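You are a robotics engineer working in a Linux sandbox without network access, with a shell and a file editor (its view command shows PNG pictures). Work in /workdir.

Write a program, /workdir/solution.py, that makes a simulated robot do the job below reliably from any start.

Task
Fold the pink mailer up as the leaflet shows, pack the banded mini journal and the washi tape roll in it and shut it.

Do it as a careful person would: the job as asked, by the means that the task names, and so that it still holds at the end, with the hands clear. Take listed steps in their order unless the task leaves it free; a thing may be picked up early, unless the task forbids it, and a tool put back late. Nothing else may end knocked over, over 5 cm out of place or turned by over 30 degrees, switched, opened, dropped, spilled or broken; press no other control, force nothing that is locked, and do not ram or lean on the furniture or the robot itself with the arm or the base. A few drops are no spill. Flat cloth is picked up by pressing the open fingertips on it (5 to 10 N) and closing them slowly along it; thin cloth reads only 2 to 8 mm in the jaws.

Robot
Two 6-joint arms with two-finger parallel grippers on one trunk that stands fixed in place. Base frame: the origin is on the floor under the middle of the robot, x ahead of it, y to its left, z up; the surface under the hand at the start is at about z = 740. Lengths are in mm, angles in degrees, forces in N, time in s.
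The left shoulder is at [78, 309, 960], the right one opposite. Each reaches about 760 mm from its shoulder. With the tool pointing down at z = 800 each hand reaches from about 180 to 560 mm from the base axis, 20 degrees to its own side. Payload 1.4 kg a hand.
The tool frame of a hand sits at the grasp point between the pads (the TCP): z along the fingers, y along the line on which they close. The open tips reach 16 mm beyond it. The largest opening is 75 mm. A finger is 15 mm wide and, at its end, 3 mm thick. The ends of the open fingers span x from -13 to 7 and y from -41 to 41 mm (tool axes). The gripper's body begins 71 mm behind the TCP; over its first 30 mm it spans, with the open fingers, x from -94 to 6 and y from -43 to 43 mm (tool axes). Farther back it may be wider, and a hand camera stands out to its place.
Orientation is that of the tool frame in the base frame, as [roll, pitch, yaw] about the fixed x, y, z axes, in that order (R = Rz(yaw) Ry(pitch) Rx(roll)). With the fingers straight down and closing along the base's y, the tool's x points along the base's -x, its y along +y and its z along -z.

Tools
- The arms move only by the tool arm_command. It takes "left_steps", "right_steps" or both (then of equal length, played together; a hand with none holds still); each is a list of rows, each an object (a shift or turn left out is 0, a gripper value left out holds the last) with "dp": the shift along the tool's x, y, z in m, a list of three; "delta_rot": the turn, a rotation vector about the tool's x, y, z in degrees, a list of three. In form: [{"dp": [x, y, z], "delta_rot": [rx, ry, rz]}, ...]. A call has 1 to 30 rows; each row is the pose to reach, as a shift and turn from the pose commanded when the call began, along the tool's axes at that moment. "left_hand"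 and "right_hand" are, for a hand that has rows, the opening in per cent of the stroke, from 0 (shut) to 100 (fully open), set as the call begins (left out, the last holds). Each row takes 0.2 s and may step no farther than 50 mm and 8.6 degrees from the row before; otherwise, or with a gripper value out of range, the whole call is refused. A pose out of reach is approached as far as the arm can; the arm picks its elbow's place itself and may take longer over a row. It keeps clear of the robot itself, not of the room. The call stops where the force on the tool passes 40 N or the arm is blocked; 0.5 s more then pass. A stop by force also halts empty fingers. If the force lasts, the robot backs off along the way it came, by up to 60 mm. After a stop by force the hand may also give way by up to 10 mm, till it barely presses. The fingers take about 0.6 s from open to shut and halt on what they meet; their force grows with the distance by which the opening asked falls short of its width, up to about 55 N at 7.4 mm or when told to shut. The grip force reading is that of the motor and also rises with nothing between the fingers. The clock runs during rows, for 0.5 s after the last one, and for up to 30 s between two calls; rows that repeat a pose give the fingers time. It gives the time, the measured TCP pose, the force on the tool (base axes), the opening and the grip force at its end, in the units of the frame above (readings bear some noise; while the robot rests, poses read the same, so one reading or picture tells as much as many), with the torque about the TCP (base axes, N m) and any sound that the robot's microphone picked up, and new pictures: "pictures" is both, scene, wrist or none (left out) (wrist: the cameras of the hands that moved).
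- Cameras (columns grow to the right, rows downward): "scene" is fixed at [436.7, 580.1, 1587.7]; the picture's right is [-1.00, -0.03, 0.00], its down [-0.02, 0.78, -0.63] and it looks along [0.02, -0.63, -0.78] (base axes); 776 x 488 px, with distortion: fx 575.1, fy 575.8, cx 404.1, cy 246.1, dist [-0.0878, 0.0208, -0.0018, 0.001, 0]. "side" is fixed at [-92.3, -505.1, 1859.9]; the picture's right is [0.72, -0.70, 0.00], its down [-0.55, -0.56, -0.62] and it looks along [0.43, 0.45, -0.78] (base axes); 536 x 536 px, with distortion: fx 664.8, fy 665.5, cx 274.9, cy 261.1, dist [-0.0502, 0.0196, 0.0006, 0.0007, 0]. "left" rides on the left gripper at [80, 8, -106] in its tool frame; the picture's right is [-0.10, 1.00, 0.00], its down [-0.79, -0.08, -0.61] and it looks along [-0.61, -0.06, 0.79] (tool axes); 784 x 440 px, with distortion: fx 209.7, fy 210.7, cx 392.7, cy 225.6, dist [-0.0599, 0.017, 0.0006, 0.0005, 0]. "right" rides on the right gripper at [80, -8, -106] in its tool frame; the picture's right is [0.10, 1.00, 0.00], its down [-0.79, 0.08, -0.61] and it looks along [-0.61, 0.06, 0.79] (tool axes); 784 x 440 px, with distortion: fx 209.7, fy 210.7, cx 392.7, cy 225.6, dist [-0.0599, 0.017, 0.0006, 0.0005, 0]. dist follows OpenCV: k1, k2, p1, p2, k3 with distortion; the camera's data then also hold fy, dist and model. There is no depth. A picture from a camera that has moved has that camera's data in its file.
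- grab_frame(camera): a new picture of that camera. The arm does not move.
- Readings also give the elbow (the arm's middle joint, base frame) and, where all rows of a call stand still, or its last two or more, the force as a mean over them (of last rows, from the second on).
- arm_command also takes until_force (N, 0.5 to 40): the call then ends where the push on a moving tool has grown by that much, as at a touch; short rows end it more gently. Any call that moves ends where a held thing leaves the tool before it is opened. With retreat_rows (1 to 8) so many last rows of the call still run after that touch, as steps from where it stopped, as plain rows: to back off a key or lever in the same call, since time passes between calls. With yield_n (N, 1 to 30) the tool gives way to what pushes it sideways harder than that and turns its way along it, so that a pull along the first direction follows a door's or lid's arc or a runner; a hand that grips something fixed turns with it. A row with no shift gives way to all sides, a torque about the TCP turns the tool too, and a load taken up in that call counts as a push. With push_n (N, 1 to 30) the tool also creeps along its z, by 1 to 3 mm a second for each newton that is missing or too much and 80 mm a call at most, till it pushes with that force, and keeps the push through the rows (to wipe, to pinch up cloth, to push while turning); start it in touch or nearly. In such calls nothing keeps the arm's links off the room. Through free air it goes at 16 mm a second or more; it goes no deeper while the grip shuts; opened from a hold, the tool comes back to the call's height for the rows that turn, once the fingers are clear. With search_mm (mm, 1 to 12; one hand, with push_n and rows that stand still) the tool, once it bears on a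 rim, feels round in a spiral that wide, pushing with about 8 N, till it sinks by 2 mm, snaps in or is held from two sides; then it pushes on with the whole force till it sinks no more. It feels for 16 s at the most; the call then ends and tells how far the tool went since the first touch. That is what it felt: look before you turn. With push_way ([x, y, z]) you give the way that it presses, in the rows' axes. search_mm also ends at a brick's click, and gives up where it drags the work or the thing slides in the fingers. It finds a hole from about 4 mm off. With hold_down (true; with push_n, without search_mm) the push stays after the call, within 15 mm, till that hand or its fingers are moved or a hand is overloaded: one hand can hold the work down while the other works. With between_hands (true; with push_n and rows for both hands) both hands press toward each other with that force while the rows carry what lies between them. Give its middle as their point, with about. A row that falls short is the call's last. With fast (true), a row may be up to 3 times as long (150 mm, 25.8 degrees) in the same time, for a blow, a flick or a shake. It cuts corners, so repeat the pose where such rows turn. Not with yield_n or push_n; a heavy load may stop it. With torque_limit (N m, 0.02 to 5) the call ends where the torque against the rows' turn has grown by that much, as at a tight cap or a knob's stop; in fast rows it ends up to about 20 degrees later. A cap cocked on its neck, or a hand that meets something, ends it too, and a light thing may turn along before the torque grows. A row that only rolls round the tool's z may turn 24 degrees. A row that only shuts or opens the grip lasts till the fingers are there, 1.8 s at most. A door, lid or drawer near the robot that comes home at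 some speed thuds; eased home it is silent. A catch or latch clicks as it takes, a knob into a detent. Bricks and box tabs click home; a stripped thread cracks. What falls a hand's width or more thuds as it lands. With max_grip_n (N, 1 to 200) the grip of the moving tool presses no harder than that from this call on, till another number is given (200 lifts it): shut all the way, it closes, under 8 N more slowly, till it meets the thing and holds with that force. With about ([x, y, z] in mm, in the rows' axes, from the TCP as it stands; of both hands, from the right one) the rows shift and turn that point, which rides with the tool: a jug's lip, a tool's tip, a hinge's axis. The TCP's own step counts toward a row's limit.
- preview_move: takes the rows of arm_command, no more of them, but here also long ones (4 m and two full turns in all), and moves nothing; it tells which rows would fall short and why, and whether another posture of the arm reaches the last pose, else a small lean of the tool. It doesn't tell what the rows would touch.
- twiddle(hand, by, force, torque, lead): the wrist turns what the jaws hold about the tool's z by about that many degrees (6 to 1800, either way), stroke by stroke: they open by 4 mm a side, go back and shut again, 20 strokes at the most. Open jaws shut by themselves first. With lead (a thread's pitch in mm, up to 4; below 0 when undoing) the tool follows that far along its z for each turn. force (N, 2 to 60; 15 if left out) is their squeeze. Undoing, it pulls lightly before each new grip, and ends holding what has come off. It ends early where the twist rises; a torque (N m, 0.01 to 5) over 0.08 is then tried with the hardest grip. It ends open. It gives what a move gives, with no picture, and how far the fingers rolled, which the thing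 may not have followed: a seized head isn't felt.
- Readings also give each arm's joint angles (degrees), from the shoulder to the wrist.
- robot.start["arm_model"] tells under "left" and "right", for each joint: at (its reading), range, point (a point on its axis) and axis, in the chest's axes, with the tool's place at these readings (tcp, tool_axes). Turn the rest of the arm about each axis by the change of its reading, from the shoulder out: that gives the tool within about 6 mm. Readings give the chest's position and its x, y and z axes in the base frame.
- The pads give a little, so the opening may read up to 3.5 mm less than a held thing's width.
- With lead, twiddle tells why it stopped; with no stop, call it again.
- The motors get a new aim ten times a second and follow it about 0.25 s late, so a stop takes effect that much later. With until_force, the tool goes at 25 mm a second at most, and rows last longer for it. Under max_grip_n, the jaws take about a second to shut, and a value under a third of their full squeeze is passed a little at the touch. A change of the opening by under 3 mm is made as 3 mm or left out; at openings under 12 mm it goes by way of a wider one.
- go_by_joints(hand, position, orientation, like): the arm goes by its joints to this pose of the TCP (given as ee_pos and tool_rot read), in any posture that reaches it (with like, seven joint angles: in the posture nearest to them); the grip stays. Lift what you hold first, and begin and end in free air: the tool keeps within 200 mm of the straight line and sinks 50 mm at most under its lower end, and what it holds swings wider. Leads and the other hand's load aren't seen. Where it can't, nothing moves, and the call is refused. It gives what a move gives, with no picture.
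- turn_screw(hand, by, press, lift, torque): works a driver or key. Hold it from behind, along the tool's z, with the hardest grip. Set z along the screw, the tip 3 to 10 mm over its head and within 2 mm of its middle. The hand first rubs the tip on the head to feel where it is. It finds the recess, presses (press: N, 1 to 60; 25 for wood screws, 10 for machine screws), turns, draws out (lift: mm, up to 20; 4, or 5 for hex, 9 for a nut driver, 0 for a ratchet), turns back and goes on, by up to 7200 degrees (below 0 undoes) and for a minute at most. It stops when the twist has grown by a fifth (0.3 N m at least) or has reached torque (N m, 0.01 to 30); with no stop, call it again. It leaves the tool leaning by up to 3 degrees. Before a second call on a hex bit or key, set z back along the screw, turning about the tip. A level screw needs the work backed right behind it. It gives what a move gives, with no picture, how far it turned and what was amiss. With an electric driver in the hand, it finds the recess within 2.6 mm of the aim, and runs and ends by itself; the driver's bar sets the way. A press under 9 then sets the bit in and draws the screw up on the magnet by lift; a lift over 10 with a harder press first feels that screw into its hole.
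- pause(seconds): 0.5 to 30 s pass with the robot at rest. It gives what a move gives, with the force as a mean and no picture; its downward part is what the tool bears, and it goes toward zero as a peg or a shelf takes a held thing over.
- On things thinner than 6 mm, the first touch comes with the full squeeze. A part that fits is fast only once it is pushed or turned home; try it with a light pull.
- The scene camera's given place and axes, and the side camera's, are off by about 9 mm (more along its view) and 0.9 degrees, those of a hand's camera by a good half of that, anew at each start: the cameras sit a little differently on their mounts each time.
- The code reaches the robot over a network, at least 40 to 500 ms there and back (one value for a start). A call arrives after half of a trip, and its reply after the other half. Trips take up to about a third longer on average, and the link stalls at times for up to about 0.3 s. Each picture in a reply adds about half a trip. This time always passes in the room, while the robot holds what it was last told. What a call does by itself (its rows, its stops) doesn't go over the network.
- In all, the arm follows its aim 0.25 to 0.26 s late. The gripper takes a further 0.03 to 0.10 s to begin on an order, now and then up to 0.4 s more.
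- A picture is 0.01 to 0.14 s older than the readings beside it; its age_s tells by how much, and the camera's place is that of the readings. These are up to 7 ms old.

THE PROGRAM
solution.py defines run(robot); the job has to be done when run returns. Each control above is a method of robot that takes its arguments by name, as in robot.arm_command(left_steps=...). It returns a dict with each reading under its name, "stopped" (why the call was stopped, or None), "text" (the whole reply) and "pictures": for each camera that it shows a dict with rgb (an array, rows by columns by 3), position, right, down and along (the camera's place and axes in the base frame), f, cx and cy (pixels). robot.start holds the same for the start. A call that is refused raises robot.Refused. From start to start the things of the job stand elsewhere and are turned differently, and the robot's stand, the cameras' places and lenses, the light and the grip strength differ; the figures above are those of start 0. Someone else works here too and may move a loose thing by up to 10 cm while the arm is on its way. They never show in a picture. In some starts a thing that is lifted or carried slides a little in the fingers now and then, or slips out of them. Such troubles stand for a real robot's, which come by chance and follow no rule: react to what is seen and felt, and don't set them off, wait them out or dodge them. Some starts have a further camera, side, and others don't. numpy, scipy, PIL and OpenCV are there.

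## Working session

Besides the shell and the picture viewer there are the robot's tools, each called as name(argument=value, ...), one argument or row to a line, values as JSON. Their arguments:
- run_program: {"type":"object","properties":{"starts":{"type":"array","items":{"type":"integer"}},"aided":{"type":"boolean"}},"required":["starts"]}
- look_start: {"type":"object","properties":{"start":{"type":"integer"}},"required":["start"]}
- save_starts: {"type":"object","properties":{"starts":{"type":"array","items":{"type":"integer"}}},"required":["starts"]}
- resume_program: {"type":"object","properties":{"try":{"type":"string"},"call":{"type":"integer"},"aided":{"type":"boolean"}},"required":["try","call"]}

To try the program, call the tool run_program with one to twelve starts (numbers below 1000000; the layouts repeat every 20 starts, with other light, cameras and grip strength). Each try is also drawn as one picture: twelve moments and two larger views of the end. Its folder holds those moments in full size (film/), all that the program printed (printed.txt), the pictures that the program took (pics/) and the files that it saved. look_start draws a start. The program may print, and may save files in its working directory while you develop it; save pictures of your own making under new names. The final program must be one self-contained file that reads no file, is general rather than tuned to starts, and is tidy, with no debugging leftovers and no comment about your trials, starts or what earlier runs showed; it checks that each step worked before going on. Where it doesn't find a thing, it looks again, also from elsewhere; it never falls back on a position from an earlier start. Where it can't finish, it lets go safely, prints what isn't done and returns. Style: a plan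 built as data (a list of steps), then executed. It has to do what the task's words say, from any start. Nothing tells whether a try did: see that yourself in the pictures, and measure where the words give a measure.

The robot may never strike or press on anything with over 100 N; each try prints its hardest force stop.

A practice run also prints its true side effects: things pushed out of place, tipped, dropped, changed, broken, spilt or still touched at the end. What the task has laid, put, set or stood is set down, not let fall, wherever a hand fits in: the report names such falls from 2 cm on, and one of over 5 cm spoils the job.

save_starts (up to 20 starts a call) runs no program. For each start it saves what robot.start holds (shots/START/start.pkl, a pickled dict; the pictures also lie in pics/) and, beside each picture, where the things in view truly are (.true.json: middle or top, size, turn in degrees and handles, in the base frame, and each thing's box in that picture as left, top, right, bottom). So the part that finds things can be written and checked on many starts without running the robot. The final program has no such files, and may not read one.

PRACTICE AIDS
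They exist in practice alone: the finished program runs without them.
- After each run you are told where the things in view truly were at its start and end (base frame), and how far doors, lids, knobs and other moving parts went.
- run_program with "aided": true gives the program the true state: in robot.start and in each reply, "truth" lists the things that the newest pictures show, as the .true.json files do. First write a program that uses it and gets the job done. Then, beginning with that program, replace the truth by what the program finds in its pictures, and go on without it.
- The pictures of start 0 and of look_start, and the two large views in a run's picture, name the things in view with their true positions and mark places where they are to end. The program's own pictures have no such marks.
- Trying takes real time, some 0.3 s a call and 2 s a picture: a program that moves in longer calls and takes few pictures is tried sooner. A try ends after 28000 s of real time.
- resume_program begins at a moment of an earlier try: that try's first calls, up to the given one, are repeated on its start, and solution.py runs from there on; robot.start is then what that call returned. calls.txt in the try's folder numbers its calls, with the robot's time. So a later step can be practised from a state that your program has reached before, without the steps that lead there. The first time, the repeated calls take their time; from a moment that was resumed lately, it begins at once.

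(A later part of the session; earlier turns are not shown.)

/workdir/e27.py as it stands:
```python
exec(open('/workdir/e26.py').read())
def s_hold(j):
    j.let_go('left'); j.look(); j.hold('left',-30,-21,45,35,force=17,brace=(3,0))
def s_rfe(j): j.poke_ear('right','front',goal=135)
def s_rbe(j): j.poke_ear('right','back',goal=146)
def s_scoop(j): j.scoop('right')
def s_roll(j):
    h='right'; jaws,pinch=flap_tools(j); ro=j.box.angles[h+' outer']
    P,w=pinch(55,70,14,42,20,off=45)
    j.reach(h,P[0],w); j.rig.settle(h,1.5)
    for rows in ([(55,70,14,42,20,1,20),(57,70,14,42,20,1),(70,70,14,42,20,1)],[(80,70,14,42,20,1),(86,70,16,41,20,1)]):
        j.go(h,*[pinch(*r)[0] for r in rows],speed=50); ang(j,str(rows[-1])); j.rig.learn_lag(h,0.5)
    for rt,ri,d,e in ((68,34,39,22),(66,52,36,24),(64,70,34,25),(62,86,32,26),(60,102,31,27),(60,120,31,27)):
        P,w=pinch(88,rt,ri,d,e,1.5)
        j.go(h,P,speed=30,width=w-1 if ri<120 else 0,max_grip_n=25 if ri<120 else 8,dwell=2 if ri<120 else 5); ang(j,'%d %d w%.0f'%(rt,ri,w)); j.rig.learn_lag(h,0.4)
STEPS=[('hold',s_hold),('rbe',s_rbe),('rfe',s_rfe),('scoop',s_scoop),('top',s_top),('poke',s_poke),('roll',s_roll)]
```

```bash
cd /workdir; ls; wc -l src/*.py e26.py e27.py e28.py e20.py ol.py c5.py
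```

```text
D2.pkl
a2.py
a2b.py
a3.py
box.py
c1.py
c2.py
c3.py
c4.py
c5.py
cal0.pkl
cal13.pkl
common.py
e.py
e1.py
e10.py
e11.py
e12.py
e13.py
e14.py
e15.py
e16.py
e17.py
e18.py
e19.py
e2.py
e20.py
e21.py
e22.py
e23.py
e24.py
e25.py
e26.py
e27.py
e28.py
e3.py
e4.py
e5.py
e6.py
e7.py
e8.py
e9.py
err0.pkl
err13.pkl
explib.py
feas.py
feas2.py
g1.py
geo.py
go.sh
guardS.pkl
kin.py
lay.py
lib0.py
mk.sh
mont.py
o1.py
ol.py
opt.py
pics
prof.py
rect.py
runs
s1.py
s10.py
s11.py
s12.py
s13.py
s14.py
s15.py
s16.py
s17.py
s18.py
s19.py
s2.py
s20.py
s21.py
s22.py
s3.py
s4.py
s5.py
s6.py
s7.py
s8.py
s9.py
scan.py
shots
solution.py
src
src_ctx7
start0
t1.py
t2.py
t3.py
t4.py
v
vis0.py
vlib.py
xl.py
  357 src/a_core.py
  119 src/b_model.py
  191 src/c_vision.py
  235 src/d_skills.py
   74 src/dev.py
   19 src/old_nick.py
   44 src/old_pry.py
  212 src/old_skills4.py
   37 e26.py
   16 e27.py
   25 e28.py
   27 e20.py
   32 ol.py
   22 c5.py
 1410 total
```

```bash
cd /workdir; cat src/a_core.py
```

```text
from itertools import product

import cv2
import numpy as np
from scipy.linalg import block_diag
from scipy.optimize import least_squares
from scipy.spatial import cKDTree
from scipy.spatial.transform import Rotation

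TABLE = 740.0
HANDS = ('left', 'right')
SIDE = {'left': -1, 'right': 1}
OTHER = {'left': 'right', 'right': 'left'}


class Trouble(Exception):
    """A step did not go as it should."""


# ---------------------------------------------------------------- frames

def rot(x=0.0, y=0.0, z=0.0):
    """Rigid motion that turns by a rotation vector in degrees."""
    T = np.eye(4)
    T[:3, :3] = cv2.Rodrigues(np.radians([x, y, z]))[0]
    return T


def shift(x=0.0, y=0.0, z=0.0):
    T = np.eye(4)
    T[:3, 3] = x, y, z
    return T


def turn_of(T):
    return np.degrees(Rotation.from_matrix(T[..., :3, :3]).as_rotvec())


def nudged(T, step):
    """T shifted by step[:3] and turned about its own origin by step[3:], both along the outer axes."""
    return shift(*(T[:3, 3] + step[:3])) @ rot(*step[3:]) @ shift(*-T[:3, 3]) @ T


def gap(A, B):
    """The step that nudges A onto B."""
    return np.r_[B[:3, 3] - A[:3, 3], turn_of(B[:3, :3] @ A[:3, :3].T)]


def apply(T, points):
    return np.asarray(points, float) @ T[:3, :3].T + T[:3, 3]


def on_table(x, y, yaw):
    return shift(x, y, TABLE) @ rot(z=yaw)


def place_of(T):
    return np.array([T[0, 3], T[1, 3], np.degrees(np.arctan2(T[1, 0], T[0, 0]))])


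def sin(degrees):
    return np.sin(np.radians(degrees))


def cos(degrees):
    return np.cos(np.radians(degrees))


inv = np.linalg.inv


# ---------------------------------------------------------------- the arms

DOWN = np.diag([-1.0, 1, -1, 1])
JOINT_LOW = np.array([-148, -88, 2, -88, 2, -118.0])
JOINT_HIGH = np.array([173, 118, 175, 88, 178, 118.0])
JOINT_REST = np.array([0, 0, 90, 90, 90, 0.0])
STIFFNESS = np.array([80, 80, 80, 10, 10, 10.0]) * 1000
FLEX = np.array([0.05, 0.05, 0.05, 0.43, 0.6, 0.43]) / 1000
PIVOTS = np.array([[60, 0, 919.1], [80, 0, 960], [80, 0, 1224], [325, 0, 1284], [325, 0, 1210], [325, 0, 1210]])
TCP_AT_REST = np.array([281, 0, 1043.7])
WRIST = np.array([-44, 0, -166.3])
TIP = np.array([7.0, 0, 16])
BEAM = np.array([[-100, -400, 805], [160, 400, 890]])
STROKE = 75.0


def forward(hand, q):
    """Tool pose at joint angles q, with each joint's pivot and axis."""
    s = -SIDE[hand]
    axes = np.array([[0, 0, -s], [0, 1, 0], [0, 1, 0], [0, 1, 0], [s, 0, 0], [0, 0, s]], float)
    T, pivots, turned = np.eye(4), [], []
    for pivot, axis, angle in zip(PIVOTS + [0, 300 * s, 0], axes, q - JOINT_REST):
        pivots.append(apply(T, pivot))
        turned.append(T[:3, :3] @ axis)
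        T = T @ shift(*pivot) @ rot(*axis * angle) @ shift(*-pivot)
    return T @ shift(*TCP_AT_REST + [0, 300 * s, 0]) @ DOWN, np.array(pivots), np.array(turned)


def inverse(hand, T):
    """Joint angles for tool poses T, and the reach that the arm has to spare there."""
    s = -SIDE[hand]
    R = T[..., :3, :3]
    wrist = T[..., :3, 3] + R @ WRIST - [60, 300 * s, 960]
    swing = np.arctan2(wrist[..., 1], wrist[..., 0])
    c, n = np.cos(swing)[..., None], np.sin(swing)[..., None]
    Q = R @ DOWN[:3, :3]
    out, across = c * Q[..., 0, :] + n * Q[..., 1, :], c * Q[..., 1, :] - n * Q[..., 0, :]
    pitch = np.arctan2(out[..., 2], Q[..., 2, 2])
    x = np.hypot(wrist[..., 0], wrist[..., 1]) - 20 + 74 * np.sin(pitch)
    z = wrist[..., 2] + 74 * np.cos(pitch)
    upper, fore, span = 264, np.hypot(245, 60), np.hypot(x, z)
    bend = np.arccos(np.clip((span ** 2 - upper ** 2 - fore ** 2) / (2 * upper * fore), -1, 1))
    shoulder = np.arctan2(x, z) - np.arctan2(fore * np.sin(bend), upper + fore * np.cos(bend))
    elbow = bend + np.arctan2(60, 245)
    q = [-s * swing, shoulder, elbow, pitch - shoulder - elbow + np.pi,
         np.pi / 2 - s * np.arcsin(np.clip(across[..., 2], -1, 1)), s * np.arctan2(across[..., 0], across[..., 1])]
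    return np.degrees(np.stack(q, -1)), upper + fore - span


def joint_torques(hand, q, push):
    """The torques in N mm with which the joints exert the wrench push, and those that the arm's weight puts on them."""
    T, pivots, axes = forward(hand, q)
    weights = ((12, pivots[1:3].mean(0), 2), (8.3, pivots[2:4].mean(0), 3), (8, pivots[4], 4), (6, apply(T, [-44, 0, -90]), 6))
    moments = sum(np.cross(at - pivots, [0, 0, -weight]) * (np.arange(6) < joints)[:, None] for weight, at, joints in weights)
    return np.sum(axes * (np.cross(T[:3, 3] - pivots, push[:3]) + push[3:]), 1), np.sum(axes * moments, 1)


def hand_shape(width):
    """The gripper, its camera and the wrist as balls (x, y, z, radius) in the tool frame."""
    balls = []
    for z, back, thick in ((14, -2, 3), (7, -11, 4), (0, -20, 5), (-11, -35, 8), (-22, -50, 12), (-33, -98, 15), (-48, -98, 20)):
        r = thick / 2
        for x in np.linspace(back + r, 7 - r, 2 + int((7 - back) / 12)):
            balls += [(x, s * (width / 2 + r), z - r + 2, r) for s in (-1, 1)]
    balls += [(x, y, -86, 16) for x in np.linspace(-80, -8, 4) for y in np.linspace(-29, 29, 4)]
    balls += [(x, 0, -120, 8) for x in (5, 20, 35, 50, 65)]
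    return np.array(balls + [(86, 0, -118, 19), (-44, 0, -125, 34), (-44, 0, -166, 42)])


def arm_shape(hand, q, width):
    T, pivots, axes = forward(hand, q)
    balls = hand_shape(width)
    balls[:, :3] = apply(T, balls[:, :3])
    motor = [np.r_[pivots[4] + axes[4] * -SIDE[hand] * k, 36] for k in (35, 65)]
    forearm = [np.r_[pivots[3] + (pivots[2] - pivots[3]) * k, 40] for k in np.linspace(0, 1, 6)]
    return np.vstack([balls, motor, forearm])


def off_beam(points):
    return np.linalg.norm(np.maximum(0, np.maximum(BEAM[0] - points, points - BEAM[1])), axis=-1)


def leeway(hand, poses):
    """How easily an arm takes all these poses, in degrees or the like; below zero it can't."""
    poses = np.asarray(poses)
    q, spare = inverse(hand, poses)
    balls = hand_shape(40)[-25:]
    points = np.einsum('...ij,kj->...ki', poses[..., :3, :3], balls[:, :3]) + poses[..., None, :3, 3]
    return min((q - JOINT_LOW).min(), (JOINT_HIGH - q).min(), spare.min() / 2, (off_beam(points) - balls[:, 3]).min() / 3)


class Arm:
    """What is known of one arm: its calibration, its last command and its last readings."""

    def __init__(self, hand, reply):
        self.hand = hand
        self.calibrate(np.zeros(18))
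        self.lag = np.zeros(6)
        self.read(reply)
        self.forget()
        self.command[:3, :3] = DOWN[:3, :3]

    def calibrate(self, errors):
        """errors: of the arm's foot, of its joints' zeros and of its camera's mount, six of each."""
        foot = shift(*PIVOTS[0] - [0, 300 * SIDE[self.hand], 0])
        self.errors, self.zero = errors, errors[6:12]
        self.foot, self.mount = nudged(foot, errors[:6]) @ inv(foot), nudged(np.eye(4), errors[12:])

    def read(self, reply):
        self.reading = shift(*reply[self.hand + '_ee_pos'])
        self.reading[:3, :3] = Rotation.from_euler('xyz', reply[self.hand + '_tool_rot'], degrees=True).as_matrix()
        self.q = inverse(self.hand, self.reading)[0]
        self.width = reply[self.hand + '_width']
        self.force = np.array(reply[self.hand + '_contact_force'])

    def forget(self):
        """Take the place where the arm stands as its command."""
        self.push = np.zeros(6)
        self.command, self.aim = self.reading.copy(), self.pose

    def bend(self, q, push):
        exerted, weight = joint_torques(self.hand, q, push)
        return self.zero + FLEX * (weight - exerted)

    def place(self, q, push=np.zeros(6)):
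        """Where the tool truly is when the joints read q."""
        return self.foot @ forward(self.hand, q + self.bend(q, push))[0]

    def joints(self, T, push=np.zeros(6)):
        """What the joints read when the tool truly is at T."""
        q = inverse(self.hand, inv(self.foot) @ T)[0]
        return q - self.bend(q, push)

    @property
    def pose(self):
        return self.place(self.q, self.push)

    def order(self, aim, push):
        """The command under which the soft joints hold the tool at aim while it exerts the wrench push."""
        q = self.joints(aim, push)
        q = q + np.degrees(joint_torques(self.hand, q, push)[0] / STIFFNESS) + self.lag
        return forward(self.hand, np.clip(q, JOINT_LOW, JOINT_HIGH))[0]


def pushing(T, force, at=TIP):
    """A waypoint where the tool exerts force (base axes) at its point at."""
    force = np.asarray(force, float)
    return T, np.r_[force, np.cross(T[:3, :3] @ at, force)]


class Rig:
    """Moves the two arms in true base coordinates."""

    def __init__(self, robot):
        self.robot = robot
        self.reply = robot.start
        self.arms = {hand: Arm(hand, robot.start) for hand in HANDS}

    def __getitem__(self, hand):
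        return self.arms[hand]

    def take(self, reply):
        self.reply = reply
        for arm in self.arms.values():
            arm.read(reply)

    def wait(self, seconds):
        self.take(self.robot.pause(seconds=seconds))

    def rows(self, paths, speed, spin):
        """Cut the paths, which have equally many waypoints, into rows (command, aim, push) that keep time."""
        rows = {hand: [(self[hand].command, self[hand].aim, self[hand].push)] for hand in paths}
        for points in zip(*paths.values()):
            legs, count = {}, 1
            for hand, point in zip(paths, points):
                command, aim, push = rows[hand][-1]
                goal, wrench = point if isinstance(point, tuple) else (point, np.zeros(6))
                step, pace = gap(aim, goal), gap(command, self[hand].order(goal, wrench))
                count = max(np.linalg.norm(step[:3]) / (0.2 * speed), np.linalg.norm(step[3:]) / (0.2 * spin),
                            np.linalg.norm(pace[:3]) / min(40, 8 + 0.2 * speed), np.linalg.norm(pace[3:]) / 7, count)
                legs[hand] = aim, step, push, wrench, gap(self[hand].order(aim, push), command)
            for k in np.linspace(0, 1, int(np.ceil(count)) + 1)[1:]:
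                for hand, (aim, step, push, wrench, slack) in legs.items():
                    T, w = nudged(aim, step * k), push + (wrench - push) * k
                    rows[hand].append((nudged(self[hand].order(T, w), slack * (1 - k)), T, w))
        return {hand: part[1:] for hand, part in rows.items()}

    def move(self, paths, speed=100, spin=30, dwell=0, width=None, **options):
        """Follow waypoints {hand: [pose or pushing(...)]} in straight lines; True if nothing stopped the arms."""
        longest = max(map(len, paths.values()))
        rows = self.rows({hand: path + path[-1:] * (longest - len(path)) for hand, path in paths.items()}, speed, spin)
        count = max(map(len, rows.values()))
        for hand, part in rows.items():
            rows[hand] = part + part[-1:] * dwell
            if width is not None:
                options[hand + '_hand'] = float(np.clip(width / STROKE * 100, 0, 100))
        for first in range(0, count + dwell, 30):
            for hand, part in rows.items():
                steps = [inv(self[hand].command) @ row[0] for row in part[first:first + 30]]
                options[hand + '_steps'] = [{'dp': (D[:3, 3] / 1000).tolist(), 'delta_rot': turn_of(D).tolist()} for D in steps]
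            self.take(self.robot.arm_command(**options))
            for hand, part in rows.items():
                self[hand].command, self[hand].aim, self[hand].push = part[first:first + 30][-1]
            if self.reply['stopped'] or 'out of reach' in self.reply['text']:
                self.recover(rows)
                return False
        return True

    def recover(self, moved):
        """After a stop all commands lapse: a hand that stood pressing presses again."""
        lapsed = [arm for arm in self.arms.values() if self.reply['stopped'] or arm.hand in moved]
        pressing = {arm.hand: [(arm.aim, arm.push)] for arm in lapsed if arm.hand not in moved and arm.push.any()}
        for arm in lapsed:
            arm.forget()
        if pressing:
            reply = self.reply
            self.move(pressing, speed=60)
            self.reply = reply

    def learn_lag(self, hand, gain=0.8):
        arm = self[hand]
        miss = arm.joints(arm.aim, arm.push) - arm.q
        arm.lag = np.clip(arm.lag + gain * miss, -5, 5)
        return np.linalg.norm(apply(arm.pose, TIP) - apply(arm.aim, TIP))

    def settle(self, hand, within=1.5):
        """In free air, bring the fingertips to where they are aimed."""
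        for _ in range(3):
            if self.learn_lag(hand) < within:
                break
            self.move({hand: [self[hand].aim]})

    def clearance(self, hand, path, things):
        """At each of the joint angles in path, the room that the arm has from things, the table, the beam and the other arm."""
        other = self[OTHER[hand]]
        far, room = arm_shape(other.hand, inverse(other.hand, other.pose)[0], other.width), []
        for q in path:
            balls = arm_shape(hand, q, self[hand].width)
            at, radius = balls[:, :3], balls[:, 3]
            between = np.linalg.norm(at[:, None] - far[:, :3], axis=2) - far[:, 3] - 15
            room.append(np.min([things.query(at)[0], at[:, 2] - TABLE - 5, off_beam(at), between.min(1)] - radius, 1))
        return np.array(room)

    def route(self, hand, goal, things):
        """Joint angles along a way to goal that keeps clear, or at least as clear as its ends are."""
        start, things, out = self[hand].aim, cKDTree(things), -SIDE[hand]
        ends = [inverse(hand, T)[0] for T in (start, goal)]
        first, last = self.clearance(hand, ends, things) - 2

        def detours(T):
            moves = [(0, 0, 0), (0, 0, 35), -45 * T[:3, 2], (0, 50 * out, 35), (0, 0, 80), (0, 90 * out, 60), (30, 0, 140),
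                     (-50, 60 * out, 120), (20, 140 * out, 120), (0, 60 * out, 220)]
            return [(np.abs(m).sum(), inverse(hand, shift(*m) @ T)[0]) for m in moves if not any(m) or leeway(hand, [shift(*m) @ T]) > 0]

        best = None
        for (_, a), (_, b) in sorted(product(detours(start), detours(goal)), key=lambda pair: pair[0][0] + pair[1][0]):
            knots = ends[0], a, b, ends[1]
            path = [q for p, r in zip(knots, knots[1:]) for q in np.linspace(p, r, 1 + int(np.ceil(np.abs(r - p).max() / 3)))[1:]]
            path = path or ends[1:]
            gone = np.cumsum(np.abs(np.diff([ends[0]] + path, axis=0)).max(1))[:, None]
            wanted = np.minimum(18, np.minimum(first + gone / 2, last + (gone[-1] - gone) / 2))
            lack = (wanted - self.clearance(hand, path, things)).max()
            if best is None or lack < best[0]:
                best = lack, path
            if lack <= 0:
                break
        (best[0] > 0 or min(*first, *last) < 0) and print('  route lack %.0f' % best[0], first + 2, last + 2)  #dev
        return best[1]

    def travel(self, goals, things, width=None):
        """Take the hands through free air to the poses {hand: pose}."""
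        paths = {}
        for hand, goal in goals.items():
            if leeway(hand, [goal]) < -4:
                raise Trouble('the %s hand cannot reach its place' % hand)
            path = [forward(hand, q)[0] for q in self.route(hand, goal, things)]
            paths[hand], last = [], self[hand].aim
            for T, following in zip(path, path[1:] + [None]):
                step = None if following is None else gap(last, following)
                if step is None or np.linalg.norm(step[:3]) > 38 or np.linalg.norm(step[3:]) > 7:
                    paths[hand].append(T)
                    last = T
        if not self.move(paths, speed=200, spin=36, width=width):
            raise Trouble('an arm was stopped on its way')
        for hand in goals:
            self.learn_lag(hand)
```

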